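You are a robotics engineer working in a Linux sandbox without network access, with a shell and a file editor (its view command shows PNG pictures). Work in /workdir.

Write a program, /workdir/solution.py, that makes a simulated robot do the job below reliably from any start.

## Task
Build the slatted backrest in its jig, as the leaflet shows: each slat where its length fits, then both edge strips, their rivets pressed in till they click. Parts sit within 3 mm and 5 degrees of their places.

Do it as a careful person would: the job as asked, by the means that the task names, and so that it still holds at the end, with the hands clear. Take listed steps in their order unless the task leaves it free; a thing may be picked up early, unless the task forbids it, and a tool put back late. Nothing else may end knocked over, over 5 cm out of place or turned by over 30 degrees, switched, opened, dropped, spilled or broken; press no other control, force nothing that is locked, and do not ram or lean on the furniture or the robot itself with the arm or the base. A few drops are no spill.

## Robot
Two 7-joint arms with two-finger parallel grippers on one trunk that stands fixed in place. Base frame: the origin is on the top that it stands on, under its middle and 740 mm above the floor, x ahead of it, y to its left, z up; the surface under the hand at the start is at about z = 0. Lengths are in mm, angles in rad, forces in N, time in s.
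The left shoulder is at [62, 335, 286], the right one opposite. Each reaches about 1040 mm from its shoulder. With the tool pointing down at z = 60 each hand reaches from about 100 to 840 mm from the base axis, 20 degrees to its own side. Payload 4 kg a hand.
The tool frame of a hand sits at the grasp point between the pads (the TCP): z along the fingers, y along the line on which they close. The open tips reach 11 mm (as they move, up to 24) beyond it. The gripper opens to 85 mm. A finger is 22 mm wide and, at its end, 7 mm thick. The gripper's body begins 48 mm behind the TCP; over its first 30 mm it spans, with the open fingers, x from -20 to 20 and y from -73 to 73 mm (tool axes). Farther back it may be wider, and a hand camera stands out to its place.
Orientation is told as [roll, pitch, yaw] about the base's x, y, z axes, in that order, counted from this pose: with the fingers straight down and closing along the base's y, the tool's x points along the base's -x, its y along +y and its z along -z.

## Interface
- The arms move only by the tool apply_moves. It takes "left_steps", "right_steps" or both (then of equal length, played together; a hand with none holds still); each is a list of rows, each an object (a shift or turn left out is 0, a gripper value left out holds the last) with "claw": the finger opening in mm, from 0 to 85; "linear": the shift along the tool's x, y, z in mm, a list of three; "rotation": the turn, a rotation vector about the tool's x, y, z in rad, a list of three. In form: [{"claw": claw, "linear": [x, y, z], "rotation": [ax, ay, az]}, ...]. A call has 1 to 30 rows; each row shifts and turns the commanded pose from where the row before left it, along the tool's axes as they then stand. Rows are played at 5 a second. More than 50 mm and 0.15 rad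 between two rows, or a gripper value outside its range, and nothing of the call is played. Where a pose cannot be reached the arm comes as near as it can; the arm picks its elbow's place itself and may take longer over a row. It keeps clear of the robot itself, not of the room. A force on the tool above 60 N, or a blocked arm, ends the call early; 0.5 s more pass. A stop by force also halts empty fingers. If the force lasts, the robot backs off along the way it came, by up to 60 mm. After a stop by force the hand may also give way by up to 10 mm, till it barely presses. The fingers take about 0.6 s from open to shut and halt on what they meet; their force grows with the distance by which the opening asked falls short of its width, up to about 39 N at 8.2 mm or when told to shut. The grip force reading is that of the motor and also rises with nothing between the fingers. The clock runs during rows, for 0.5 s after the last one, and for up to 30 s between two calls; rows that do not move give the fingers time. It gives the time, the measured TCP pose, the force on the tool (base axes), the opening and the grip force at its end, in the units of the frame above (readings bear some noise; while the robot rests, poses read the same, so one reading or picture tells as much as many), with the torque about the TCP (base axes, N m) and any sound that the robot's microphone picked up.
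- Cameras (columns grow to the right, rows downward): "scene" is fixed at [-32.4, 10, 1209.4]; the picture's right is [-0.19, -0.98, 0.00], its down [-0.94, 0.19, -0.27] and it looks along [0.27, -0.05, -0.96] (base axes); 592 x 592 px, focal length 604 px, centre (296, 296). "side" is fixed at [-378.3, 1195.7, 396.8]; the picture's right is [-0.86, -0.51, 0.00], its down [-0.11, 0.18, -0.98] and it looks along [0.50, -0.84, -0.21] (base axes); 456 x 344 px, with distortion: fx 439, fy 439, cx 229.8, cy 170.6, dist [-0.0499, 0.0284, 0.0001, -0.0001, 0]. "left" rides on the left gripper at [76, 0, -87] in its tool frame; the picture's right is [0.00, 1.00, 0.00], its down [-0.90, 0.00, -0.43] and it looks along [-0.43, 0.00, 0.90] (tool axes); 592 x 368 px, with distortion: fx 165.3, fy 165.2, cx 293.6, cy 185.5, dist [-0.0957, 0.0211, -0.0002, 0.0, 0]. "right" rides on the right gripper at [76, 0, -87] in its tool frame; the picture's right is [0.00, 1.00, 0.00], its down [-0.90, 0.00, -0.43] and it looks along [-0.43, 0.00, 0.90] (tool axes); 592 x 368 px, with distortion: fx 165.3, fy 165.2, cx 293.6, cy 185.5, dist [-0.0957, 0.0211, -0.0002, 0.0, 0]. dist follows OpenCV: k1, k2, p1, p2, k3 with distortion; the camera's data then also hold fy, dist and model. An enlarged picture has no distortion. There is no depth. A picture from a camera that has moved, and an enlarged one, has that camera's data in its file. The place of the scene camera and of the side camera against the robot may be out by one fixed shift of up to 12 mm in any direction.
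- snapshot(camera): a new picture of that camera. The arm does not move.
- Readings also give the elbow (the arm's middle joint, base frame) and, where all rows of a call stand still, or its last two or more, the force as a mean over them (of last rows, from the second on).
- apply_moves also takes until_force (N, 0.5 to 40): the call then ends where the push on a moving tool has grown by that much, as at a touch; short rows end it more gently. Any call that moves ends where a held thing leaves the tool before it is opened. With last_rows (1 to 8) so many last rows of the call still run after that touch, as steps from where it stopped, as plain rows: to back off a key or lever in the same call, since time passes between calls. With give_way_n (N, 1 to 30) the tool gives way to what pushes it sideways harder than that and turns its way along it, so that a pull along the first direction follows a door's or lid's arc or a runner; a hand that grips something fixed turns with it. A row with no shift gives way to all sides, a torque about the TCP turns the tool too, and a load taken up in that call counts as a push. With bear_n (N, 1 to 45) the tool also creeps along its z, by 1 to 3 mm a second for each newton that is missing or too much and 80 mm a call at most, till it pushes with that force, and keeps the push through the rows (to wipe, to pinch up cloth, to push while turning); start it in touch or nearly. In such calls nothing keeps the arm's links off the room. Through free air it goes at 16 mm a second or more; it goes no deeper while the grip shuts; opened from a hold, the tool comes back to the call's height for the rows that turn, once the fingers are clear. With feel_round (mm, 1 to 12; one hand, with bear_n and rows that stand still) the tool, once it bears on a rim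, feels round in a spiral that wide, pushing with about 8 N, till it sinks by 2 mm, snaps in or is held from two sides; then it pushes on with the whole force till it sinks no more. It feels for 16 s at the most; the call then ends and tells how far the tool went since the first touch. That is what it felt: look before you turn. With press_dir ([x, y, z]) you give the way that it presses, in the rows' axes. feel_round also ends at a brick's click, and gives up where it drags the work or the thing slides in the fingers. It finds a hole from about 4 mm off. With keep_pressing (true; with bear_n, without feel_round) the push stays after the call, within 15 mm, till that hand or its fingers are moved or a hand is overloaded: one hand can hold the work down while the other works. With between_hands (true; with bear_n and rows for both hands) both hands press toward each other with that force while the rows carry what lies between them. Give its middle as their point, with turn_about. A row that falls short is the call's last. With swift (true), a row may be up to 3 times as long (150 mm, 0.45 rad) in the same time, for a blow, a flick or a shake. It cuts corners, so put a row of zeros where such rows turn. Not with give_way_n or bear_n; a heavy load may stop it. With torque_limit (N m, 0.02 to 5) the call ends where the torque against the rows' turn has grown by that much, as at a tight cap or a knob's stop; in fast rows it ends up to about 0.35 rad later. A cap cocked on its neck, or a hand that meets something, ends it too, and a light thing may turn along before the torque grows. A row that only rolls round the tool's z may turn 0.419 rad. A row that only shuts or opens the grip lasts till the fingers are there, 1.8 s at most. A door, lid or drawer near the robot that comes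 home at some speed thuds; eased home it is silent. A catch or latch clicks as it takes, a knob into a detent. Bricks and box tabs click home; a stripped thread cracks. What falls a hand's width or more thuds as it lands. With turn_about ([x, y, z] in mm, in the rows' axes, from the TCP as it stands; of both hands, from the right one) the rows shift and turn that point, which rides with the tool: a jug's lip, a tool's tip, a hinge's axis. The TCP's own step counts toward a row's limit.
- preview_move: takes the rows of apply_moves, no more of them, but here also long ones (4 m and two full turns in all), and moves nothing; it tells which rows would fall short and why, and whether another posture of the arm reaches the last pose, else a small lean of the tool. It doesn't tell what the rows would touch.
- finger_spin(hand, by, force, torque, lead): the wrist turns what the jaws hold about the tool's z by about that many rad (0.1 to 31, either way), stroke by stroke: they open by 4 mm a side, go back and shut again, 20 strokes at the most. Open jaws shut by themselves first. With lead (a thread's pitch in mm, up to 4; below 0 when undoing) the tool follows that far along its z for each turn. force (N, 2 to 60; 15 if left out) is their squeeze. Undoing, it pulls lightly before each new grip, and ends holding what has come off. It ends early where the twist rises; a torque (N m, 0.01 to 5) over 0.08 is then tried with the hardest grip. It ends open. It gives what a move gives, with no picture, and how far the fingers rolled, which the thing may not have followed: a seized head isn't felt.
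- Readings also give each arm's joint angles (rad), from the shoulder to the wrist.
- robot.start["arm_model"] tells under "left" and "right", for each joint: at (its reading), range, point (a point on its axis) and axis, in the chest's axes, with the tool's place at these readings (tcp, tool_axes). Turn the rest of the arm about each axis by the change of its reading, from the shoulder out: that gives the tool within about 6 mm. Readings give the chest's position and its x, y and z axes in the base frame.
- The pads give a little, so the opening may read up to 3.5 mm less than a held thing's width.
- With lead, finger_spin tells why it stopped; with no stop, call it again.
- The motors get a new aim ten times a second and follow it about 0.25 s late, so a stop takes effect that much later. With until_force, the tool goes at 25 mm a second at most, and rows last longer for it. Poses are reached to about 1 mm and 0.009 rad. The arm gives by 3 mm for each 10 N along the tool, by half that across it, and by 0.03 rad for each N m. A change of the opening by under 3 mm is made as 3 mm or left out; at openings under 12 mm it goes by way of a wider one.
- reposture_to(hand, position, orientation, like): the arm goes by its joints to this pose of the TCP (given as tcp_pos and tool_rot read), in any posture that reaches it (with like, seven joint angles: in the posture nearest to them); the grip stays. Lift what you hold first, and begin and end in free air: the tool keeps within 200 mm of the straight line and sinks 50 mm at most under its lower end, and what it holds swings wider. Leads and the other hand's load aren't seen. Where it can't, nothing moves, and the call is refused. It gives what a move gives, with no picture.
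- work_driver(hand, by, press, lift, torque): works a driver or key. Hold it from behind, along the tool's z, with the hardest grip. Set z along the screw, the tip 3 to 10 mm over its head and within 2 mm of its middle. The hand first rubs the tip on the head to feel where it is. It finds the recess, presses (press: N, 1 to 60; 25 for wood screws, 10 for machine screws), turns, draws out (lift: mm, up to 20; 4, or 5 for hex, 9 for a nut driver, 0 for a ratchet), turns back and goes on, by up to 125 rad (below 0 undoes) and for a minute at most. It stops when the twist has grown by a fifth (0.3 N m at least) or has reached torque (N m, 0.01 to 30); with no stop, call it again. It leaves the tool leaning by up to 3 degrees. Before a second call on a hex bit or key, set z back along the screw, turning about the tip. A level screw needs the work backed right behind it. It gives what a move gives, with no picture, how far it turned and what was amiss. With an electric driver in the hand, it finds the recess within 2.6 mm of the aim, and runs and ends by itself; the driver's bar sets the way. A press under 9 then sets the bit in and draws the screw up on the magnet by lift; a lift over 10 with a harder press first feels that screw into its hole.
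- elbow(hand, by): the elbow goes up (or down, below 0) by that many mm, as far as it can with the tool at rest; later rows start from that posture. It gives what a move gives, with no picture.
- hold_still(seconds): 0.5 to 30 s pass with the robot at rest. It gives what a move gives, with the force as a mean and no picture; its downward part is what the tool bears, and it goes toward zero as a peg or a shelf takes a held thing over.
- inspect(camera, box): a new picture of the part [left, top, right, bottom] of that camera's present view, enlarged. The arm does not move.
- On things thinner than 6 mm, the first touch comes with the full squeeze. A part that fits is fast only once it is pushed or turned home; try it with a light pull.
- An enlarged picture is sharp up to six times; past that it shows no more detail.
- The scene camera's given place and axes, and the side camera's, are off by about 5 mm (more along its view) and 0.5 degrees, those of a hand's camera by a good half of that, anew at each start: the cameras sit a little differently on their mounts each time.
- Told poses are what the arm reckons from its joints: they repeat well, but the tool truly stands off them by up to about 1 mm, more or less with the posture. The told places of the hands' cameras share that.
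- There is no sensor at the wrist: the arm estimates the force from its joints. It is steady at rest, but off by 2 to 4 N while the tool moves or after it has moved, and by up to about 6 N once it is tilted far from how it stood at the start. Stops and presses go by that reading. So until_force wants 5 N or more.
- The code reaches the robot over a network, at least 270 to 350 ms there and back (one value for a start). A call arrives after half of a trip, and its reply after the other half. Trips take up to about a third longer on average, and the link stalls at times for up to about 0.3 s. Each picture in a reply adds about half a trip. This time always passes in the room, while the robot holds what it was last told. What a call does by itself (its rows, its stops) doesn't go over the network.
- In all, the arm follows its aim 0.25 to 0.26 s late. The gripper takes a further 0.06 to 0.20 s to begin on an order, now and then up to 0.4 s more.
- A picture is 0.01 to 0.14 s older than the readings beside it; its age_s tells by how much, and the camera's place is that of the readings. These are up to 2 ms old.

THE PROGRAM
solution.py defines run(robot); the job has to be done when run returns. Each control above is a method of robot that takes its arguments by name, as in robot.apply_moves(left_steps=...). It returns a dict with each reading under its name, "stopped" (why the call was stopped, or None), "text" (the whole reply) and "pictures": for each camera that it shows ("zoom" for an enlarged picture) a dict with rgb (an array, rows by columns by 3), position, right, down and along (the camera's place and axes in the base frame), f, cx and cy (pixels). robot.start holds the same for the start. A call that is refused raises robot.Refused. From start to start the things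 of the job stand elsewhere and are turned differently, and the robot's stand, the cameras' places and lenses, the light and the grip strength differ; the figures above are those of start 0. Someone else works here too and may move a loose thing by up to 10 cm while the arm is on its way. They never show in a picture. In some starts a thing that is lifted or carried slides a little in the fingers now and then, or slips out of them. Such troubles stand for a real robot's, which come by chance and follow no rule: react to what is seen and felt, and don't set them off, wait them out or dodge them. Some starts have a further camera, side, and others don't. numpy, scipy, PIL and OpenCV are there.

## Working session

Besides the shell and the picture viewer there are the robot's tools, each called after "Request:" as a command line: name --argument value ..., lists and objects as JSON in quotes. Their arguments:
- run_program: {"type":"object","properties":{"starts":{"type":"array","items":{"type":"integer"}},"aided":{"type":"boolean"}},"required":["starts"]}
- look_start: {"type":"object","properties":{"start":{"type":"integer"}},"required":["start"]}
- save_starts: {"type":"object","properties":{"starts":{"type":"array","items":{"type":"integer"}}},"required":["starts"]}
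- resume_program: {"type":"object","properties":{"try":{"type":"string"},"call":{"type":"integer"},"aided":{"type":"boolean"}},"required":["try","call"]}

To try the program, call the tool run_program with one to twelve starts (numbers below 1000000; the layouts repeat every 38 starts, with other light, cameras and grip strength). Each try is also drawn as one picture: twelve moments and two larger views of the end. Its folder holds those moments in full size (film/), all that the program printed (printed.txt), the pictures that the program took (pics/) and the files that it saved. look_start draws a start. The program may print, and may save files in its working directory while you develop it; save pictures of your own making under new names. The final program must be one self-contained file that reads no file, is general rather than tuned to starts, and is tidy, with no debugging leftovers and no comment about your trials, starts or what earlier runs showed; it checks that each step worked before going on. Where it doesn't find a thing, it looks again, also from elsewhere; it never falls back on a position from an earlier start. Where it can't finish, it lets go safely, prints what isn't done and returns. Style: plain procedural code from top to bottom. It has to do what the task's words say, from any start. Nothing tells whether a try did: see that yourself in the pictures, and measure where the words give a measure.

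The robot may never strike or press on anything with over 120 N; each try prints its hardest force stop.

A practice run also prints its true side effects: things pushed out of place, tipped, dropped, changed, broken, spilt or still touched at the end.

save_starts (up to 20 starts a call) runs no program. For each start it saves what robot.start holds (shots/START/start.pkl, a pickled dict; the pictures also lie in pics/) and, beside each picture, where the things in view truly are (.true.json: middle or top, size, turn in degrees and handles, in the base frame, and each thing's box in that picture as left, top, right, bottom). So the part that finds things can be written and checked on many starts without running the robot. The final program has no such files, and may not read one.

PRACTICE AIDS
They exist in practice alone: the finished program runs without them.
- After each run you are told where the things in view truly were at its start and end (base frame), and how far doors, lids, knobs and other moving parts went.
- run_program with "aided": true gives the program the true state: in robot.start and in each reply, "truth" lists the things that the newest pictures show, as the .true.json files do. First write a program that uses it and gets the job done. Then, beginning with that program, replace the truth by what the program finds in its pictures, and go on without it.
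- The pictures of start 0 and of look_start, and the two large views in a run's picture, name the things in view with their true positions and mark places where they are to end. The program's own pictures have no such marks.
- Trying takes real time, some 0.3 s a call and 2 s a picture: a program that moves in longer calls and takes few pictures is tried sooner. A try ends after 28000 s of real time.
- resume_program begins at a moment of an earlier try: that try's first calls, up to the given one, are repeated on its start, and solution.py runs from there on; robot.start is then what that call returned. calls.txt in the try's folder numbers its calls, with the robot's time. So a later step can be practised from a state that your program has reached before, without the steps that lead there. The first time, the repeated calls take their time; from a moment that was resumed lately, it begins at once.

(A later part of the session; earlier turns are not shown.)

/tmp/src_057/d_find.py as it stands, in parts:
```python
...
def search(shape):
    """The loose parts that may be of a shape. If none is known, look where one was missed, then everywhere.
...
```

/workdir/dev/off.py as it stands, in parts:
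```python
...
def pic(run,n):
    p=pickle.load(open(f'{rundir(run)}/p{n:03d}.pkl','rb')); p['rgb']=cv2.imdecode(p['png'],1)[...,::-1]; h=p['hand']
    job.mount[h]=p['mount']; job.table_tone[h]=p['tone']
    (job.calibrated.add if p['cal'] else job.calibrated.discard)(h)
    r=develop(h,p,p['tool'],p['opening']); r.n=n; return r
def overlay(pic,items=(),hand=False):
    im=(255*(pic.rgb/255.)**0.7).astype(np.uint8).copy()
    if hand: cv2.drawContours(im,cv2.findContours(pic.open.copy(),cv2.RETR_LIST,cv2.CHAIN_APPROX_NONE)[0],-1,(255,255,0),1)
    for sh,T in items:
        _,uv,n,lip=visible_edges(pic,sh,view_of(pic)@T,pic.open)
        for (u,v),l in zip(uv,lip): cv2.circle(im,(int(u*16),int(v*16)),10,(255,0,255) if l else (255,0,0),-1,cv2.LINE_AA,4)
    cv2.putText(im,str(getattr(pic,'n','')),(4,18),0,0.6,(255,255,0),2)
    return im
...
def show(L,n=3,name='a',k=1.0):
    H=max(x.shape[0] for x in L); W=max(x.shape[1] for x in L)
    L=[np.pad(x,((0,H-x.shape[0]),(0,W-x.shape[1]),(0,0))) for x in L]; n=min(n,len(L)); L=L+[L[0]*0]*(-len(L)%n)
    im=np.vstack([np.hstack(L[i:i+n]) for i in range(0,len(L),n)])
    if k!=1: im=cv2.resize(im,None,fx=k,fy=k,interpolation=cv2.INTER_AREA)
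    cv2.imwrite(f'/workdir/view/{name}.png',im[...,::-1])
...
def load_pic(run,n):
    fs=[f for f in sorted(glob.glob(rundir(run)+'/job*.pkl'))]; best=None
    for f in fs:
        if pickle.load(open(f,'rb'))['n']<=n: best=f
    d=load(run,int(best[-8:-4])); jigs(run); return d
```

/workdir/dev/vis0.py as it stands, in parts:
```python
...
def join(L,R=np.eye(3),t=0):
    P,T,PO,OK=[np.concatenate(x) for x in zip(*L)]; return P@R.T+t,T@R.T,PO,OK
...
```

View /workdir/runs/057_start238/film.png

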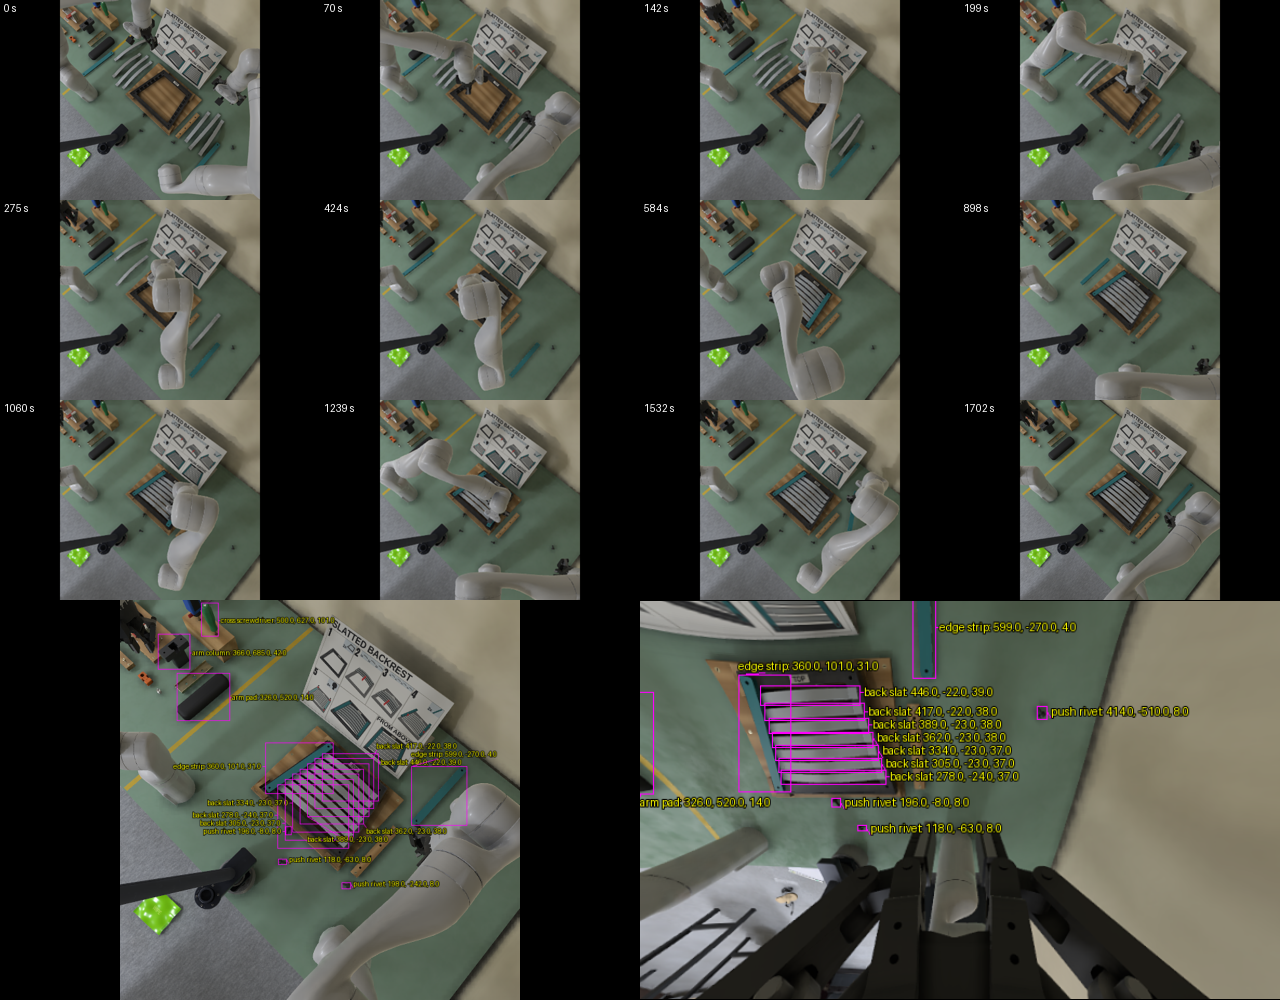

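```bash
cd /workdir; sed -n '299,445p' runs/057_start238/log.txt | grep -v "refused\|  plan" | cut -c1-200
```

```text
== strip 1 pic 112 call 319 t 496.4
   misfit [317.31 -23.99] [-156.18 -273.97  -23.99   -9.82    0.      0.  ]
    fit strip pics [112, 113] [ 251.57 -436.81    0.13   -0.42    0.5     0.19] moved [ 0.58 -0.19 -0.17 -0.12  0.5   0.19] 0.97/1.00
took strip right cost 1.0/1.3 [ 266.56 -436.7    28.14   -0.31    8.59  180.  ] open 37 width 23.6 37.8 t 514.0
    fit strip pics [114, 115] [ 360.84 -139.51   38.9     9.41    0.39    0.22] moved [ 1.49  0.18  0.48  0.02  0.56 -0.  ] 1.00/1.00
   frame [359.02 -14.61  24.46  -0.11   0.02  -0.02] 0.7
   misfit [ 2.1  15.17] [ 2.04 -0.24 14.39 -0.14  0.36  0.24]
    fit strip pics [116, 117] [ 358.09 -139.35   30.87    9.41    0.38    0.22] moved [-0.24  0.07 -0.23  0.11 -0.01 -0.  ] 0.96/0.92
   frame [358.32 -14.68  24.63  -0.06   0.05  -0.04] 0.7
   misfit [0.73 6.86] [-0.06  0.34  6.16 -0.19  0.33  0.25]
   reply 534.2 ["stopped in row 8 (right hand): the force on the tool changed by as much as was asked; the commanded pose now lies on the row's line, as far along as the tool got"]
   touch True [ 372.8 -137.7   53.5] [ 1.8 -1.   0.5]
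    fit strip pics [118, 119] [ 358.78 -139.33   25.96    9.41    0.33    0.1 ] moved [ 0.09  0.36  0.12 -0.02  0.07 -0.  ] 0.94/1.00
   frame [358.   -14.46  24.43  -0.08   0.02  -0.02] 0.0
   misfit [1.03 2.15] [ 0.98 -0.04  1.48 -0.17  0.31  0.12]
    fit strip pics [120, 121] [ 358.23 -139.92   26.      9.27   -0.41   -0.05] moved [-0.64 -0.49  0.04 -0.14 -0.74 -0.15] 0.94/0.96
   frame [359.19 -14.57  24.76  -0.08   0.05  -0.05] 0.6
   misfit [1.02 2.13] [-0.84 -0.21  1.13 -0.31 -0.46 -0.  ]
== strip 2 pic 122 call 351 t 538.8
   misfit [358.18 -23.99] [-181.93  318.96  -23.99 -173.81    0.      0.  ]
 look left pic 122 [503.9  385.3  344.7   67.41   0.   180.  ] [ 0.13  0.33 -0.    1.34  0.    1.47 -1.05] cpu 0.2 t 546.7
 look left pic 123 [474.4  597.4  343.7  112.68   0.   180.  ] [ 0.59  0.44 -0.02  1.17  0.01  1.53 -1.4 ] cpu 0.2 t 549.9
 look left pic 124 [304.1  725.5  344.1  157.6    0.   179.89] [ 1.    0.36  0.04  1.29 -0.01  1.49 -1.72] cpu 0.2 t 553.7
 look left pic 125 [  93.4   695.9   344.5  -157.31    0.11 -179.89] [ 1.43  0.13  0.07  1.59 -0.01  1.42 -2.04] cpu 0.2 t 556.9
 look left pic 126 [ -35.4   526.    344.2  -112.62   -0.11  179.83] [ 1.98 -0.23  0.03  1.93  0.01  1.43 -2.31] cpu 0.2 t 561.0
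!! travel Setback: no free route pic 127 t 561.0
!! travel Setback: no free route pic 127 t 581.6
!! travel Setback: no free route pic 127 t 590.2
!! look Setback: no camera gets a view there pic 127 t 590.2
 look right pic 127 [ 163.9   127.3   344.1    22.72    0.11 -179.77] [ 1.33  0.38  0.01  1.27 -0.    1.5   0.95] cpu 0.4 t 602.1
 look left pic 128 [ 375.4   214.9   344.4    22.32   -0.23 -179.77] [-0.32  0.06 -0.03  1.67  0.01  1.41 -0.74] cpu 0.4 t 610.8
gauged [234.03 455.58   4.3 ] t 610.8
== strip 2 pic 129 call 377 t 610.8
   misfit [358.18 -23.99] [-181.93  318.96  -23.99 -173.81    0.      0.  ]
    fit strip pics [129, 130] [234.17 455.49  -0.13 176.4   -0.43  -0.28] moved [-0.15  0.08 -0.43 -0.04 -0.43 -0.28] 0.97/1.00
took strip left cost 1.4/1.9 [249.58 454.61  28.14  -3.55   8.59 180.  ] open 29 width 23.6 38.0 t 626.4
    fit strip pics [131, 132] [359.74 111.32  39.59 170.54  -0.79   0.17] moved [-0.57 -0.5   0.42  0.12 -0.74  0.  ] 0.97/0.92
   frame [362.02 -14.1   24.31  -0.2    0.01   0.02] 0.6
   misfit [ 2.86 16.91] [ 2.76  0.05 15.23  0.4  -0.78  0.19]
    fit strip pics [133, 134] [362.15 111.19  30.45 170.    -0.06   0.12] moved [ 0.32 -0.22  0.15 -0.02 -0.01  0.  ] 0.95/0.92
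   frame [361.83 -14.02  24.72  -0.21   0.05   0.05] 0.6
   misfit [0.49 5.64] [ 0.18 -0.19  5.63 -0.13 -0.01  0.16]
   reply 641.9 ["stopped in row 8 (left hand): the force on the tool changed by as much as was asked; the commanded pose now lies on the row's line, as far along as the tool got"]
   touch True [377.3 107.6  53.3] [-0.7  0.5  0. ]
    fit strip pics [135, 136] [362.27 111.39  27.31 169.99   0.93   0.01] moved [ 0.47 -0.37  1.46  0.01  0.99  0.  ] 0.96/1.00
   frame [361.84 -14.06  24.76  -0.22   0.05   0.05] 0.6
   misfit [0.72 4.55] [ -0.14   0.43   2.44 179.87   0.98   0.05]
    fit strip pics [137, 138] [362.66 110.93  29.74 169.91   0.13   0.13] moved [-0.73  0.28 -1.78 -0.09 -0.79  0.01] 0.94/1.00
   frame [361.83 -14.05  24.75  -0.23   0.05   0.05] 0.6
   misfit [0.42 5.29] [-0.31 -0.04  4.88 -0.19  0.19  0.17]
   reply 650.9 ["stopped in row 7 (left hand): the force on the tool changed by as much as was asked; the commanded pose now lies on the row's line, as far along as the tool got"]
   touch True [377.  108.   53.2] [-0.8 -1.   0. ]
    fit strip pics [139, 140] [361.95 111.5   27.01 169.97   0.79   0.12] moved [ 0.73 -0.04  1.57  0.05  0.66 -0.  ] 0.98/1.00
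   frame [361.77 -14.12  24.82  -0.22   0.05   0.05] 0.7
   misfit [0.95 3.92] [ -0.4    0.57   2.08 179.85   0.85   0.16]
    fit strip pics [141, 142] [361.77 111.89  26.5  170.     0.99   0.18] moved [ 0.25 -0.35 -0.51  0.04  0.19  0.06] 0.92/0.68
   frame [361.88 -13.91  24.81  -0.21   0.05   0.05] 0.7
   misfit [1.05 3.84] [ -0.7    0.69   1.59 179.88   1.05   0.22]
 look left pic 143 [ 308.4    40.    237.4   -45.18    0.11 -179.71] [-0.83  0.25 -0.04  1.8   0.02  1.09 -0.09] cpu 0.2 t 660.0
 look left pic 144 [ 387.6   111.3   237.9   -22.49    0.17 -179.89] [-0.59  0.28  0.01  1.77  0.    1.1  -0.19] cpu 0.2 t 662.7
   frame [362.14 -14.29  24.01  -0.19  -0.02  -0.12] 0.8
    fit strip pics [143, 144] [ 359.03 -139.83   23.43    9.15    0.31    1.01] moved [-2.74 -0.1  -0.84 -0.32  0.31  1.13] 0.97/0.97
   misfit [ 2.79 -0.17] [-2.74 -0.1  -0.84 -0.32  0.31  1.13]
    fit strip pics [143, 144] [361.83 110.67  23.82 -10.12   0.03  -0.52] moved [-0.71 -0.16  0.07 -0.27  0.07 -0.4 ] 0.91/1.00
   misfit [0.83 0.22] [-0.71 -0.16  0.07 -0.27  0.07 -0.4 ]
reviewed ['strip 1']
== strip 1 pic 145 call 415 t 662.7
 look right pic 145 [ 307.5  -192.4   312.6    45.01    0.11  179.83] [ 0.32 -0.04  0.18  1.88  0.    1.3  -0.29] cpu 0.4 t 669.6
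 look right pic 146 [ 418.7  -296.4   312.7    22.32    0.    179.89] [ 0.11  0.13 -0.02  1.7   0.    1.31 -0.3 ] cpu 0.2 t 672.2
  part strip [ 357.47 -139.95   25.13    9.27   -0.09    0.16] 0.95 0.86
  part rivet [205.24  -9.29   6.95 165.39   0.     0.  ] 0.45 0.0
  part rivet [341.63  86.06  38.82 143.22   0.     0.  ] 0.35 0.0
  part rivet [313.81  89.16  38.82 170.31   0.     0.  ] 0.35 0.0
  part rivet [289.23  88.24  39.19 119.49   0.     0.  ] 0.35 0.0
  part rivet [ 404.73 -517.29    6.95   54.16    0.      0.  ] 0.5 0.0
  part rivet [117.56 -61.86   6.95 135.1    0.     0.  ] 0.5 0.0
  part rivet [498.09  61.83  31.86  88.43   0.     0.  ] 0.42 0.0
  part rivet [483.3   68.23  32.24 175.84   0.     0.  ] 0.39 0.0
  part rivet [452.61  68.11  38.82 160.01   0.     0.  ] 0.35 0.0
  part rivet [286.22   4.25  51.38  90.94   0.     0.  ] 0.35 0.0
  part rivet [425.26  73.38  38.82 159.21   0.     0.  ] 0.35 0.0
  part rivet [398.61  78.04  38.2  160.62   0.     0.  ] 0.35 0.0
  part rivet [287.35  30.88  49.57  85.04   0.     0.  ] 0.35 0.0
  part rivet [373.41  80.89  38.2  150.06   0.     0.  ] 0.35 0.0
  part rivet [259.64 106.64  32.24 166.22   0.     0.  ] 0.34 0.0
 look right pic 147 [ 328.1 -209.8  212.6   67.7    0.   180. ] [ 0.37  0.09  0.05  2.1  -0.01  0.95 -0.76] cpu 0.2 t 676.0
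 look right pic 148 [ 395.2  -108.4   238.9   112.62   17.3  -179.83] [ 0.76  0.37  0.04  1.68 -0.31  1.24 -1.04] cpu 0.2 t 678.9
 look right pic 149 [ 357.   -308.6   193.4    89.76  -17.02 -179.89] [-0.19  0.17 -0.05  2.14  0.37  0.94 -2.04] cpu 0.2 t 683.5
   frame [360.34 -14.4   24.39  -0.16   0.06  -0.03] 0.5
examined strip [ 357.77 -139.87   24.43    9.27    0.04   -2.51] 0.94/0.79 cpu 1.2
   misfit [2.29 0.23] [-2.26 -0.1   0.14 -0.23  0.04 -2.51]
    fit strip pics [150, 151] [ 360.49 -139.85   25.01    9.23    0.07   -2.28] moved [ 2.69 -0.44  0.56 -0.04  0.03  0.23] 0.92/1.00
    fit strip pics [150, 151] [ 358.66 -140.33   26.65    9.23    0.18   -2.07] moved [ 2.12 -0.25  1.63  0.01  0.11  0.21] 0.78/0.00
    fit strip pics [150, 151] [ 365.46 -139.18   26.89    9.3     0.33   -2.14] moved [ 1.01 -0.22  1.88  0.08  0.26  0.14] 0.79/0.00
    fit strip pics [150, 151] [ 353.3  -141.19   26.87    9.27    0.24   -2.13] moved [ 0.69 -0.25  1.84  0.05  0.17  0.15] 0.75/0.00
    fit strip pics [150, 151] [ 369.78 -138.51   26.84    9.28    0.33   -2.13] moved [ 1.38 -0.24  1.84  0.06  0.26  0.15] 0.80/0.00
   reply 711.5 ['stopped in row 2 (left hand): the held thing left the tool; the commanded pose is now the measured one']
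!! take Setback: the part slipped out of the fingers pic 152 t 711.5
!!!! strip 1 the part slipped out of the fingers pic 152 t 711.5
== strip 1 pic 152 call 440 t 712.6
 look left pic 152 [ 290.1  -113.8   313.1   -22.61   -0.23  179.77] [-1.06  0.46 -0.04  1.24  0.02  1.44 -0.71] cpu 0.3 t 716.0
 look left pic 153 [410.9  -15.7  312.7    0.09   0.11 179.89] [-0.77  0.45 -0.    1.26  0.    1.43 -0.78] cpu 0.3 t 719.4
  part strip [ 369.26 -142.93   38.72   10.17   -1.24   -0.76] 0.97 1.0
  part rivet [ 449.38 -151.49   27.24   12.56    0.      0.  ] 0.42 0.0
  part rivet [ 252.1  -186.73   27.24   12.18    0.      0.  ] 0.39 0.0
  part rivet [ 225.91 -188.5    27.24   24.64    0.      0.  ] 0.38 0.0
  part rivet [207.83 -11.84  16.04 144.48   0.     0.  ] 0.43 0.0
  part rivet [391.9   80.4   37.2  177.15   0.     0.  ] 0.35 0.0
  part rivet [ 407.37 -516.15    6.95   67.07    0.      0.  ] 0.5 0.0
  part rivet [117.56 -61.86   6.95 135.1    0.     0.  ] 0.5 0.0
 look right pic 154 [ 340.2  -212.6   225.4    67.7     0.11  179.89] [ 0.38  0.09  0.01  2.05 -0.    1.   -0.78] cpu 0.4 t 727.2
 look right pic 155 [ 369.   -119.3   251.7    90.1    17.13  179.83] [ 0.74  0.36  0.05  1.65 -0.24  1.35 -0.71] cpu 0.2 t 730.1
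 look right pic 156 [ 369.3  -311.3   207.5    89.82  -16.96  180.  ] [-0.22  0.17 -0.01  2.08  0.35  0.99 -2.01] cpu 0.2 t 735.7
   frame [358.62 -14.42  24.8   -0.3    0.02  -0.05] 1.1
examined strip [ 367.7  -143.77   38.62   10.18   -1.17   -2.52] 0.87/0.78 cpu 2.1
   misfit [10.09 16.85] [ 8.9  -5.88 14.34  0.82 -1.17 -2.52]
    fit strip pics [157, 158] [ 370.07 -142.79   38.66   10.09   -1.03   -2.31] moved [ 2.51  0.55  0.   -0.08  0.15  0.2 ] 0.94/1.00
took strip left cost 0.2/0.2 [ 378.77 -140.6    65.3    10.18   -1.17  177.48] open 37 width 23.6 39.0 t 758.2
    fit strip pics [159, 160] [ 358.74 -138.58   42.13    9.57    0.73    0.  ] moved [ 0.68  0.53 -1.75 -0.04  0.5   0.  ] 0.99/1.00
   frame [358.62 -14.42  24.29  -0.3    0.     0.  ] 0.8
   misfit [ 1.27 19.41] [ 0.9   0.7  17.84  0.2   0.73  0.  ]
```

```bash
cd /workdir; grep -n "711.5\|70[0-9]\.[0-9] " runs/057_start238/calls.txt | tail -5 | cut -c1-260; grep -n "^==\|!!\|big turn\|took\|set down\|reviewed" runs/057_start229/log.txt | cut -c1-170 | sed -n '/strip 1/,$p' | head -90
```

```text
436:436 706.4 s apply_moves
437:437 707.9 s apply_moves
438:438 709.7 s apply_moves
439:439 711.5 s apply_moves
1129:1129 1702.1 s reposture_to
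405:== strip 1 pic 129 call 410 t 732.4
408:took strip right cost 0.2/0.2 [ 363.74 -560.15   26.76 -179.75    0.   -180.  ] open 37 width 23.6 48.7 t 754.8
435:== strip 2 pic 139 call 440 t 778.3
439:took strip left cost 5.7/5.7 [451.69 354.69  24.36  10.51  31.51 180.  ] open 48 width 23.6 49.0 t 799.4
440:set down left cost 3.4/3.4 [375.   150.    26.41   0.    31.51 180.  ] open 0 [301.05 149.93   3.16  -0.02   0.17   0.  ] cpu 1.5 t 810.7
441:== strip 2 pic 141 call 457 t 810.7
449:took strip right cost 0.2/0.2 [313.81 149.97  26.76   0.06   0.   180.  ] open 37 width 23.6 48.8 t 852.3
487:reviewed []
488:== rivet 1 pic 156 call 498 t 872.9
493:took rivet right cost 3.7/3.7 [ 411.56 -369.87   26.25  -90.07    0.   -180.  ] open 35 width 8.0 49.0 t 892.9
495:set down right cost 4.8/5.1 [495.   150.    24.34   0.   -51.57 180.  ] open 0 [ 508.15  156.26   15.87 -104.5    17.     49.45] cpu 4.2 t 913.4
496:== rivet 1 pic 159 call 517 t 913.4
503:took rivet left cost 1.2/1.5 [503.04 159.    26.68 -92.6  -32.66 180.  ] open 26 width 14.8 48.7 t 950.2
560:== rivet 2 pic 166 call 557 t 990.1
565:took rivet right cost 2.1/2.4 [ 187.32 -315.48   26.35  -39.05   31.51  180.  ] open 26 width 14.8 48.6 t 1018.9
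567:set down right cost 5.1/5.1 [ 375.   -420.     26.87  -90.     34.38 -180.  ] open 0 [ 374.56 -409.53    9.25  -89.92    1.35    0.02] cpu 2.0 t 1031.6
568:== rivet 2 pic 169 call 575 t 1031.6
573:took rivet right cost 1.0/1.2 [ 375.11 -406.7    26.69  -89.96    0.    180.  ] open 26 width 14.8 0.0 t 1048.8
575:set down right cost 3.4/3.6 [ 315.   -420.     27.2   -90.     20.05  180.  ] open 0 [ 314.44 -413.75    9.66  -90.32   17.33   -0.26] cpu 2.0 t 1062.4
576:== rivet 2 pic 172 call 592 t 1062.4
582:took rivet left cost 1.2/1.8 [ 314.43 -402.1    26.7   -89.9   -32.52  180.  ] open 26 width 14.4 49.0 t 1092.2
638:== rivet 3 pic 179 call 625 t 1123.4
643:took rivet left cost 1.0/1.0 [ 153.6  -142.68   26.66  -57.34    0.    180.  ] open 26 width 14.8 49.0 t 1145.8
645:set down left cost 4.5/4.6 [555.   180.    27.07  60.   -17.19 180.  ] open 0 [ 557.72  184.16    9.17 -119.98   15.08   -0.12] cpu 5.3 t 1164.6
646:== rivet 3 pic 182 call 643 t 1164.6
653:took rivet left cost 0.7/0.9 [ 564.82  195.95   24.24 -120.06  -48.59  180.  ] open 26 width 14.8 48.2 t 1195.7
671:   big turn 2.7 [ 470.98    1.36   83.64   60.87   23.7  -176.95]
710:== rivet 4 pic 189 call 672 t 1227.9
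715:took rivet left cost 1.9/2.0 [ 149.29 -215.52   27.29 -100.26  -17.19 -180.  ] open 26 width 14.8 49.4 t 1248.1
717:set down left cost 3.3/3.3 [435.   150.    28.65 -30.     2.86 180.  ] open 0 [435.54 149.65   8.56 -30.05  17.74  -0.06] cpu 2.2 t 1262.6
718:== rivet 4 pic 192 call 689 t 1262.6
725:took rivet right cost 1.0/1.1 [424.4  156.2   25.89 -30.04 -36.35 180.  ] open 26 width 14.4 49.3 t 1296.2
777:!! touch Setback: the part slipped out of the fingers pic 198 t 1322.1
778:!!!! rivet 4 the part slipped out of the fingers pic 198 t 1322.1
779:== rivet 4 pic 198 call 722 t 1322.1
788:took rivet left cost 1.0/1.0 [250.09  21.01  58.72 -14.25   0.   180.  ] open 25 width 14.8 48.7 t 1355.3
790:set down left cost 10.4/11.6 [495.   210.    22.99  60.   -57.3  180.  ] open 0 [ 502.31  222.69   13.74 -120.09  -35.81 -165.75] cpu 2.9 t 1374.2
791:== rivet 4 pic 203 call 746 t 1374.2
797:took rivet left cost 1.4/1.4 [ 495.48  208.46   25.98 -154.56    0.    180.  ] open 26 width 14.8 48.8 t 1407.5
799:set down left cost 9.3/10.6 [ 435.    210.     23.68 -150.    -54.43 -180.  ] open 0 [420.89 201.71  11.94  30.32 -35.82 -25.68] cpu 2.5 t 1423.1
800:== rivet 4 pic 206 call 767 t 1423.1
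808:took rivet right cost 1.2/1.7 [428.73 205.22  26.69  30.14 -32.61 180.  ] open 26 width 14.4 48.3 t 1458.1
888:!!!! rivet 4 the rivet does not go into the frame pic 212 t 1576.6
890:set down right cost 3.3/3.5 [315.   120.    27.27 150.   -25.78 180.  ] open 0 [306.   125.21  10.87 150.12  23.56  -2.06] cpu 2.2 t 1595.9
891:== rivet 4 pic 212 call 884 t 1595.9
898:!! take Setback: the part slipped out of the fingers pic 215 t 1616.0
899:!!!! rivet 4 the part slipped out of the fingers pic 215 t 1616.0
900:== rivet 4 pic 215 call 897 t 1616.0
908:took rivet right cost 1.0/1.0 [314.55 120.    27.3  -29.74   0.   180.  ] open 26 width 14.8 48.7 t 1652.6
909:set down right cost 2.7/2.8 [315.  180.   26.6 150.    0.  180. ] open 0 [314.54 180.53   8.71 150.15  17.36  -0.1 ] cpu 2.0 t 1670.6
910:== rivet 4 pic 220 call 920 t 1670.6
916:took rivet right cost 0.9/1.0 [327.5  176.    25.25 152.55 -44.6  180.  ] open 26 width 14.4 49.2 t 1690.2
996:!!!! rivet 4 the rivet does not go into the frame pic 226 t 1803.0
998:set down right cost 4.2/4.4 [255.   150.    25.42 180.   -45.84 180.  ] open 0 [ 241.06  150.49   11.57 -179.45   16.65    0.68] cpu 2.8 t 1823.0
999:== rivet 4 pic 226 call 1029 t 1823.0
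1006:took rivet right cost 0.7/3.4 [ 252.66  150.08   24.21 -179.76  -48.72  180.  ] open 26 width 14.4 48.8 t 1843.0
1114:!!!! rivet 4 the rivet does not go into the strip pic 235 t 1894.4
1117:!! travel Setback: the part slipped out of the fingers pic 235 t 1905.1
1118:!! set_down Setback: the part slipped out of the fingers pic 235 t 1905.1
1119:== rivet 4 pic 235 call 1083 t 1905.1
1127:took rivet right cost 1.0/1.0 [269.26 172.35  27.3  -15.72   0.   180.  ] open 26 width 14.8 48.7 t 1943.1
1128:set down right cost 3.0/3.0 [ 375.   210.    26.6  120.     0.  -180. ] open 0 [375.27 210.1    8.51 120.01  17.69  -0.22] cpu 2.4 t 1959.9
1129:== rivet 4 pic 240 call 1108 t 1959.9
1135:took rivet right cost 0.7/0.9 [383.57 197.93  24.23 121.4  -48.64 180.  ] open 26 width 14.4 48.5 t 1984.5
1215:!!!! rivet 4 the rivet does not go into the frame pic 246 t 2107.0
1217:set down right cost 4.5/4.5 [255.  210.   24.9 150.  -48.7 180. ] open 0 [243.04 217.8   11.34 151.39  18.3    0.7 ] cpu 2.5 t 2128.9
1218:== rivet 4 pic 246 call 1227 t 2128.9
1225:took rivet right cost 0.7/3.7 [255.82 213.65  24.2  154.93 -48.75 180.  ] open 26 width 14.4 48.9 t 2152.9
1227:!! travel Setback: the part slipped out of the fingers pic 249 t 2156.1
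1228:!!!! rivet 4 the part slipped out of the fingers pic 249 t 2156.1
```

View /workdir/runs/057_start229/film.png

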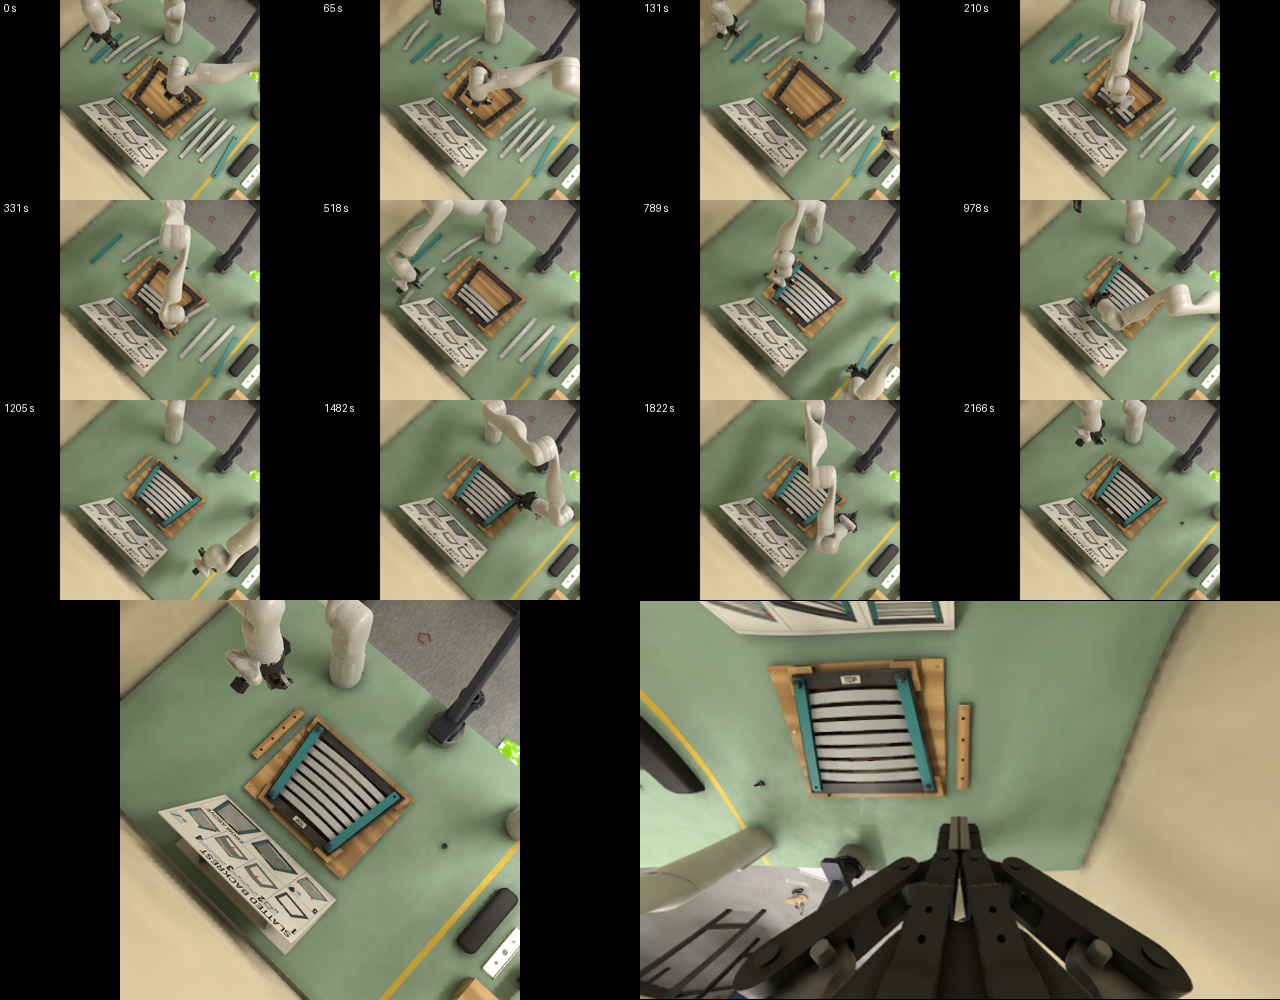

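```bash
cd /workdir; cat > /tmp/f.py <<'EOF'
import sys,re
L=open(sys.argv[1]).read().splitlines()[int(sys.argv[2])-1:int(sys.argv[3])]
out=[];best=None
for l in L:
    m=re.match(r'    fit rivet pics \[(\d+)\].* (\d\.\d\d)/',l)
    if m:
        mv=re.search(r'moved \[(.*?)\]',l)[1].split(); sc=float(m[2])
        if best is None or best[0]!=m[1]:
            if best: out.append(best[2])
            best=(m[1],sc,l)
        elif sc>best[1]+0.05: best=(m[1],sc,l)
        continue
    if best: out.append(best[2]); best=None
    if 'as was asked' in l or 'look ' in l or 'plan' in l or 'refused' in l: continue
    out.append(l)
print('\n'.join(x[:175] for x in out))
EOF
python /tmp/f.py runs/057_start229/log.txt 449 487;  python /tmp/f.py runs/057_start229/log.txt 653 710; python /tmp/f.py runs/057_start229/log.txt 725 778;  python /tmp/f.py runs/057_start229/log.txt 808 888; python /tmp/f.py runs/057_start229/log.txt 916 996 | head -14
```

```text
took strip right cost 0.2/0.2 [313.81 149.97  26.76   0.06   0.   180.  ] open 37 width 23.6 48.8 t 852.3
    fit strip pics [146, 147] [363.82  10.22  37.34  -9.69  -0.21  -0.  ] moved [ 0.52  0.69 -2.05  0.14  0.02 -0.  ] 1.00/0.00
    fit strip pics [146, 147] [359.74  10.91  37.19  -9.7   -0.17  -0.  ] moved [-0.14 -0.   -0.14 -0.    0.04 -0.  ] 0.73/0.00
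    fit strip pics [146, 147] [367.88   9.52  37.24  -9.7   -0.15  -0.  ] moved [ 0.12 -0.   -0.12 -0.    0.06  0.  ] 0.79/0.00
    fit strip pics [146, 147] [356.28  11.5   37.21  -9.7   -0.19  -0.  ] moved [ 0.36 -0.   -0.1  -0.01  0.02  0.  ] 0.78/0.00
    fit strip pics [146, 147] [372.04   8.82  37.23  -9.69  -0.2   -0.  ] moved [ 0.34  0.   -0.14  0.    0.02 -0.  ] 0.75/0.00
   frame [ 362.85 -115.3    23.74   -0.16    0.     -0.  ] 0.0
   misfit [ 0.79 14.07] [ 0.51  0.61 13.6   0.13 -0.22  0.  ]
    fit strip pics [148, 149] [363.51   9.47  30.5   -9.63  -0.18  -0.  ] moved [ 0.32 -0.27  0.27 -0.05  0.09  0.  ] 1.00/0.00
    fit strip pics [148, 149] [359.74  10.11  30.52  -9.63  -0.17  -0.  ] moved [ 0.18 -0.    0.03  0.    0.01  0.  ] 0.81/0.00
    fit strip pics [148, 149] [367.57   8.79  30.51  -9.62  -0.19  -0.  ] moved [ 0.12  0.    0.    0.   -0.    0.  ] 0.79/0.00
    fit strip pics [148, 149] [355.61  10.82  30.47  -9.62  -0.19  -0.  ] moved [-0.02  0.   -0.    0.01 -0.01 -0.  ] 0.74/0.00
    fit strip pics [148, 149] [371.22   8.17  30.53  -9.62  -0.19  -0.  ] moved [-0.18  0.    0.01  0.   -0.01 -0.  ] 0.76/0.00
   frame [ 363.06 -115.43   23.76   -0.16   -0.      0.  ] 0.0
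   misfit [0.5  7.11] [ 0.12 -0.07  6.73  0.19 -0.18 -0.  ]
   touch True [374.4   7.4  51. ] [ 1.  -1.2  0.6]
    fit strip pics [150, 151] [363.71  10.04  25.2   -9.77   0.92  -0.  ] moved [ 0.04  0.38  2.51 -0.14  1.1  -0.  ] 0.96/0.00
    fit strip pics [150, 151] [360.23  10.63  25.44  -9.77   1.08  -0.  ] moved [ 0.47 -0.01  0.18 -0.    0.16  0.  ] 0.80/0.00
    fit strip pics [150, 151] [367.78   9.33  25.3   -9.77   1.05  -0.  ] moved [ 0.13 -0.01  0.17  0.    0.13  0.  ] 0.77/0.00
    fit strip pics [150, 151] [355.54  11.44  25.47  -9.78   1.06  -0.  ] moved [-0.29 -0.01  0.14 -0.    0.14 -0.  ] 0.75/0.00
    fit strip pics [150, 151] [371.44   8.71  25.24  -9.76   1.06  -0.  ] moved [-0.15 -0.    0.16  0.01  0.14  0.  ] 0.72/0.00
   frame [ 363.14 -115.45   23.75   -0.14   -0.     -0.  ] 0.0
   misfit [0.55 3.44] [0.18 0.53 1.46 0.03 0.92 0.  ]
    fit strip pics [152, 153] [362.31  10.11  26.2   -9.72   0.62   0.24] moved [-1.4  -0.17  0.98  0.05 -0.3   0.24] 1.00/0.00
    fit strip pics [152, 153] [357.62  10.93  26.38  -9.71   0.53   0.26] moved [-0.76  0.02  0.12  0.01 -0.09  0.02] 0.80/0.00
    fit strip pics [152, 153] [365.94   9.52  25.93  -9.72   0.4    0.24] moved [-0.32  0.03 -0.23  0.01 -0.22 -0.  ] 0.84/0.40
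    fit strip pics [152, 153] [354.5   11.47  26.39  -9.71   0.54   0.24] moved [ 0.07  0.02  0.1   0.01 -0.08 -0.  ] 0.74/0.00
    fit strip pics [152, 153] [369.72   8.84  26.93  -9.7    0.89   0.3 ] moved [-0.49  0.    0.81  0.02  0.28  0.06] 0.77/0.28
   frame [ 362.76 -115.65   23.7    -0.13    0.      0.01] 0.0
   misfit [0.91 3.8 ] [-0.84  0.63  2.48  0.07  0.62  0.23]
   frame [ 362.27 -114.93   23.32   -0.07    0.01    0.06] 0.0
    fit strip pics [154, 155] [ 361.36 -239.99   23.61   10.01   -0.03   -1.07] moved [-0.76  0.06  0.42  0.42 -0.03 -1.13] 0.96/1.00
   misfit [0.95 0.49] [-0.76  0.06  0.42  0.42 -0.03 -1.13]
    fit strip pics [154, 155] [362.05  10.24  23.51  -9.62   0.12   0.1 ] moved [-0.38  0.1   0.07  0.11  0.09  0.04] 0.93/0.98
   misfit [0.4  0.27] [-0.38  0.1   0.07  0.11  0.09  0.04]
reviewed []
took rivet left cost 0.7/0.9 [ 564.82  195.95   24.24 -120.06  -48.59  180.  ] open 26 width 14.8 48.2 t 1195.7
    fit rivet pics [185] [474.04  -7.04  61.35 -37.65  87.28 -97.42] moved [-1.15  0.24  1.61 -2.8   0.23 -0.01] 0.98/1.00
    fit strip pics [185] [360.65   9.85  23.74  -9.73  -0.03  -0.01] moved [-1.7  -0.52  0.   -0.   -0.03 -0.01] 0.69/1.00
   big turn 2.7 [ 470.98    1.36   83.64   60.87   23.7  -176.95]
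    fit rivet pics [186] [465.53  -5.81  66.12 -15.01  89.53 -74.82] moved [ 0.13 -0.09  0.03 -0.39 -0.03  0.  ] 1.00/1.00
    fit strip pics [186] [360.77  10.14  23.74  -9.78  -0.03  -0.01] moved [-1.63 -0.21  0.   -0.05 -0.03 -0.01] 0.74/1.00
   touch True [472.1   1.3  70.3] [0.  0.2 1.4]
    fit rivet pics [187] [ 466.66   -5.85   52.42 -125.25   89.94  174.98] moved [-0.09 -0.05 -0.2   0.09  0.18  0.  ] 1.00/1.00
    fit strip pics [187] [360.91   9.96  23.74  -9.78  -0.04  -0.01] moved [-1.46 -0.36  0.   -0.05 -0.04 -0.01] 0.67/1.00
   touch False [479.1  -0.4  58.6] [-0.2  0.8 -0.4]
    fit rivet pics [188] [ 472.15   -9.69   35.9  -174.44   87.8  -174.44] moved [ 1.42 -0.31 -0.39 -0.21  2.19 -0.  ] 0.95/1.00
== rivet 4 pic 189 call 672 t 1227.9
took rivet right cost 1.0/1.1 [424.4  156.2   25.89 -30.04 -36.35 180.  ] open 26 width 14.4 49.3 t 1296.2
    fit rivet pics [195] [250.5   30.42  58.39  79.03  89.22 -70.78] moved [-1.87 -0.88  1.74 -0.64 -0.12  0.  ] 0.97/1.00
    fit strip pics [195] [360.57  10.13  23.74  -9.83  -0.08  -0.  ] moved [-1.83 -0.25 -0.   -0.1  -0.08 -0.  ] 0.85/0.92
    fit rivet pics [196] [245.75  23.76  65.76 -55.13  89.47 155.09] moved [-0.22  0.04  0.47  0.22  0.39  0.  ] 1.00/1.00
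    fit strip pics [196] [360.7   10.67  23.74  -9.75  -0.11  -0.01] moved [-1.8   0.3  -0.   -0.02 -0.11 -0.01] 0.98/1.00
   touch True [236.8  28.1  69.9] [ 1.7 -0.2 -0.7]
    fit rivet pics [197] [246.02  23.38  51.24 110.57  89.84 -39.19] moved [ 0.03  0.14  0.18 -0.05 -0.09  0.  ] 0.97/1.00
    fit strip pics [197] [360.4   10.25  23.74  -9.8   -0.08  -0.  ] moved [-2.01 -0.16 -0.   -0.07 -0.08 -0.  ] 0.94/0.85
   reply 1322.1 ['stopped in row 4 (right hand): the held thing left the tool; the commanded pose is now the measured one']
!! touch Setback: the part slipped out of the fingers pic 198 t 1322.1
!!!! rivet 4 the part slipped out of the fingers pic 198 t 1322.1
took rivet right cost 1.2/1.7 [428.73 205.22  26.69  30.14 -32.61 180.  ] open 26 width 14.4 48.3 t 1458.1
    fit rivet pics [209] [251.95  30.22  59.41 114.41  89.43  24.48] moved [ 0.39 -0.53  1.57  0.15 -0.62 -0.  ] 1.00/1.00
    fit strip pics [209] [360.88   7.97  23.74  -9.48   0.13  -0.04] moved [-1.15 -2.34  0.    0.25  0.13 -0.04] 0.98/1.00
    fit rivet pics [210] [256.75  25.4   66.49  66.63  89.8  -23.27] moved [ 0.08 -0.02 -0.63 -0.02  0.04 -0.  ] 1.00/1.00
    fit strip pics [210] [360.89   7.67  23.74  -9.46   0.1   -0.01] moved [-1.1  -2.62  0.    0.27  0.1  -0.01] 0.86/0.97
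   touch True [256.8  39.1  67.2] [ 1.1 -0.9 -0.3]
    fit rivet pics [211] [256.46  26.73  50.24 148.92  89.92  59.08] moved [-0.12  0.38  0.87  0.14  0.03  0.  ] 1.00/1.00
    fit strip pics [211] [360.54   7.55  23.74  -9.49   0.04   0.02] moved [-1.42 -2.81  0.    0.25  0.04  0.02] 1.00/1.00
   touch True [249.9  37.2  59. ] [ 0.9 -0.8  0. ]
   touch True [251.9  37.8  59.2] [ 0.6 -0.5 -0.5]
   touch True [248.   37.4  59.2] [ 2.2 -1.  -0.5]
   touch True [250.8  38.5  59.1] [ 2.4 -1.5 -0.9]
   touch True [249.5  39.1  59.1] [ 2.5 -1.4 -0.1]
   touch True [249.2  36.3  59.1] [ 1.5 -1.5 -1.1]
   touch True [250.4  36.3  59.3] [ 0.9  0.5 -1.2]
   touch True [252.2  35.5  59.2] [ 0.9 -1.2  0.5]
   touch True [252.8  37.3  59.1] [ 0.8 -0.9 -1.1]
   touch True [252.4  39.1  59.3] [ 1.  -1.4 -0.7]
   touch True [247.7  39.   59.2] [ 1.8 -1.3 -1.4]
   touch True [246.9  37.   59.1] [ 5.9 -1.9 -2. ]
   touch True [247.6  35.9  59.1] [ 0.9 -1.4 -1.5]
   touch True [250.   37.4  59.2] [ 0.9  0.1 -0.4]
!!!! rivet 4 the rivet does not go into the frame pic 212 t 1576.6
took rivet right cost 0.9/1.0 [327.5  176.    25.25 152.55 -44.6  180.  ] open 26 width 14.4 49.2 t 1690.2
    fit rivet pics [223] [ 250.13   30.81   60.47 -117.14   89.49   92.98] moved [-0.72 -1.24  1.87  0.5   0.12  0.  ] 0.96/1.00
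    fit strip pics [223] [359.09   5.42  23.74  -9.46   0.05  -0.  ] moved [-2.49 -5.15  0.    0.27  0.05 -0.  ] 0.85/0.92
    fit rivet pics [224] [243.85  17.57  66.7  -39.26  89.56 170.88] moved [-0.3   0.52  0.38  0.07  0.3   0.  ] 1.00/1.00
    fit strip pics [224] [359.3    5.41  23.74  -9.31   0.01   0.  ] moved [-2.28 -5.12  0.    0.42  0.01  0.  ] 0.68/0.85
   touch True [236.2  22.1  68.8] [ 1.   0.7 -0.6]
    fit rivet pics [225] [ 244.54   18.49   51.67   37.55   89.73 -112.3 ] moved [-0.25 -0.01  0.58 -0.12  0.18 -0.  ] 1.00/1.00
    fit strip pics [225] [358.59   6.3   23.74  -9.4    0.04  -0.  ] moved [-3.13 -4.37  0.    0.33  0.04 -0.  ] 0.80/0.89
   touch True [238.1  29.5  60.8] [ 1.7 -1.3 -0.1]
   touch True [239.6  29.3  60.9] [ 1.8  0.5 -0.6]
   touch True [236.3  29.1  60.9] [ 0.8 -1.  -0.7]
   touch True [238.3  30.4  60.9] [ 1.4 -0.7 -1.7]
   touch True [236.9  30.5  60.9] [ 0.7  0.1 -2.3]
   touch True [237.1  27.6  60.8] [ 1.  -1.1 -1.6]
```

```bash
cd /workdir; cat > /tmp/t16.py <<'EOF'
exec(open('dev/off.py').read())
run='057_start229'; L=[]
for n in (185,187,188,195,197,201,209,211,223):
    load_pic(run,n); p=pic(run,n); L+=[overlay(p)]
show(L,3,k=0.9)
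EOF
python /tmp/t16.py
```

```text
(no output)
```

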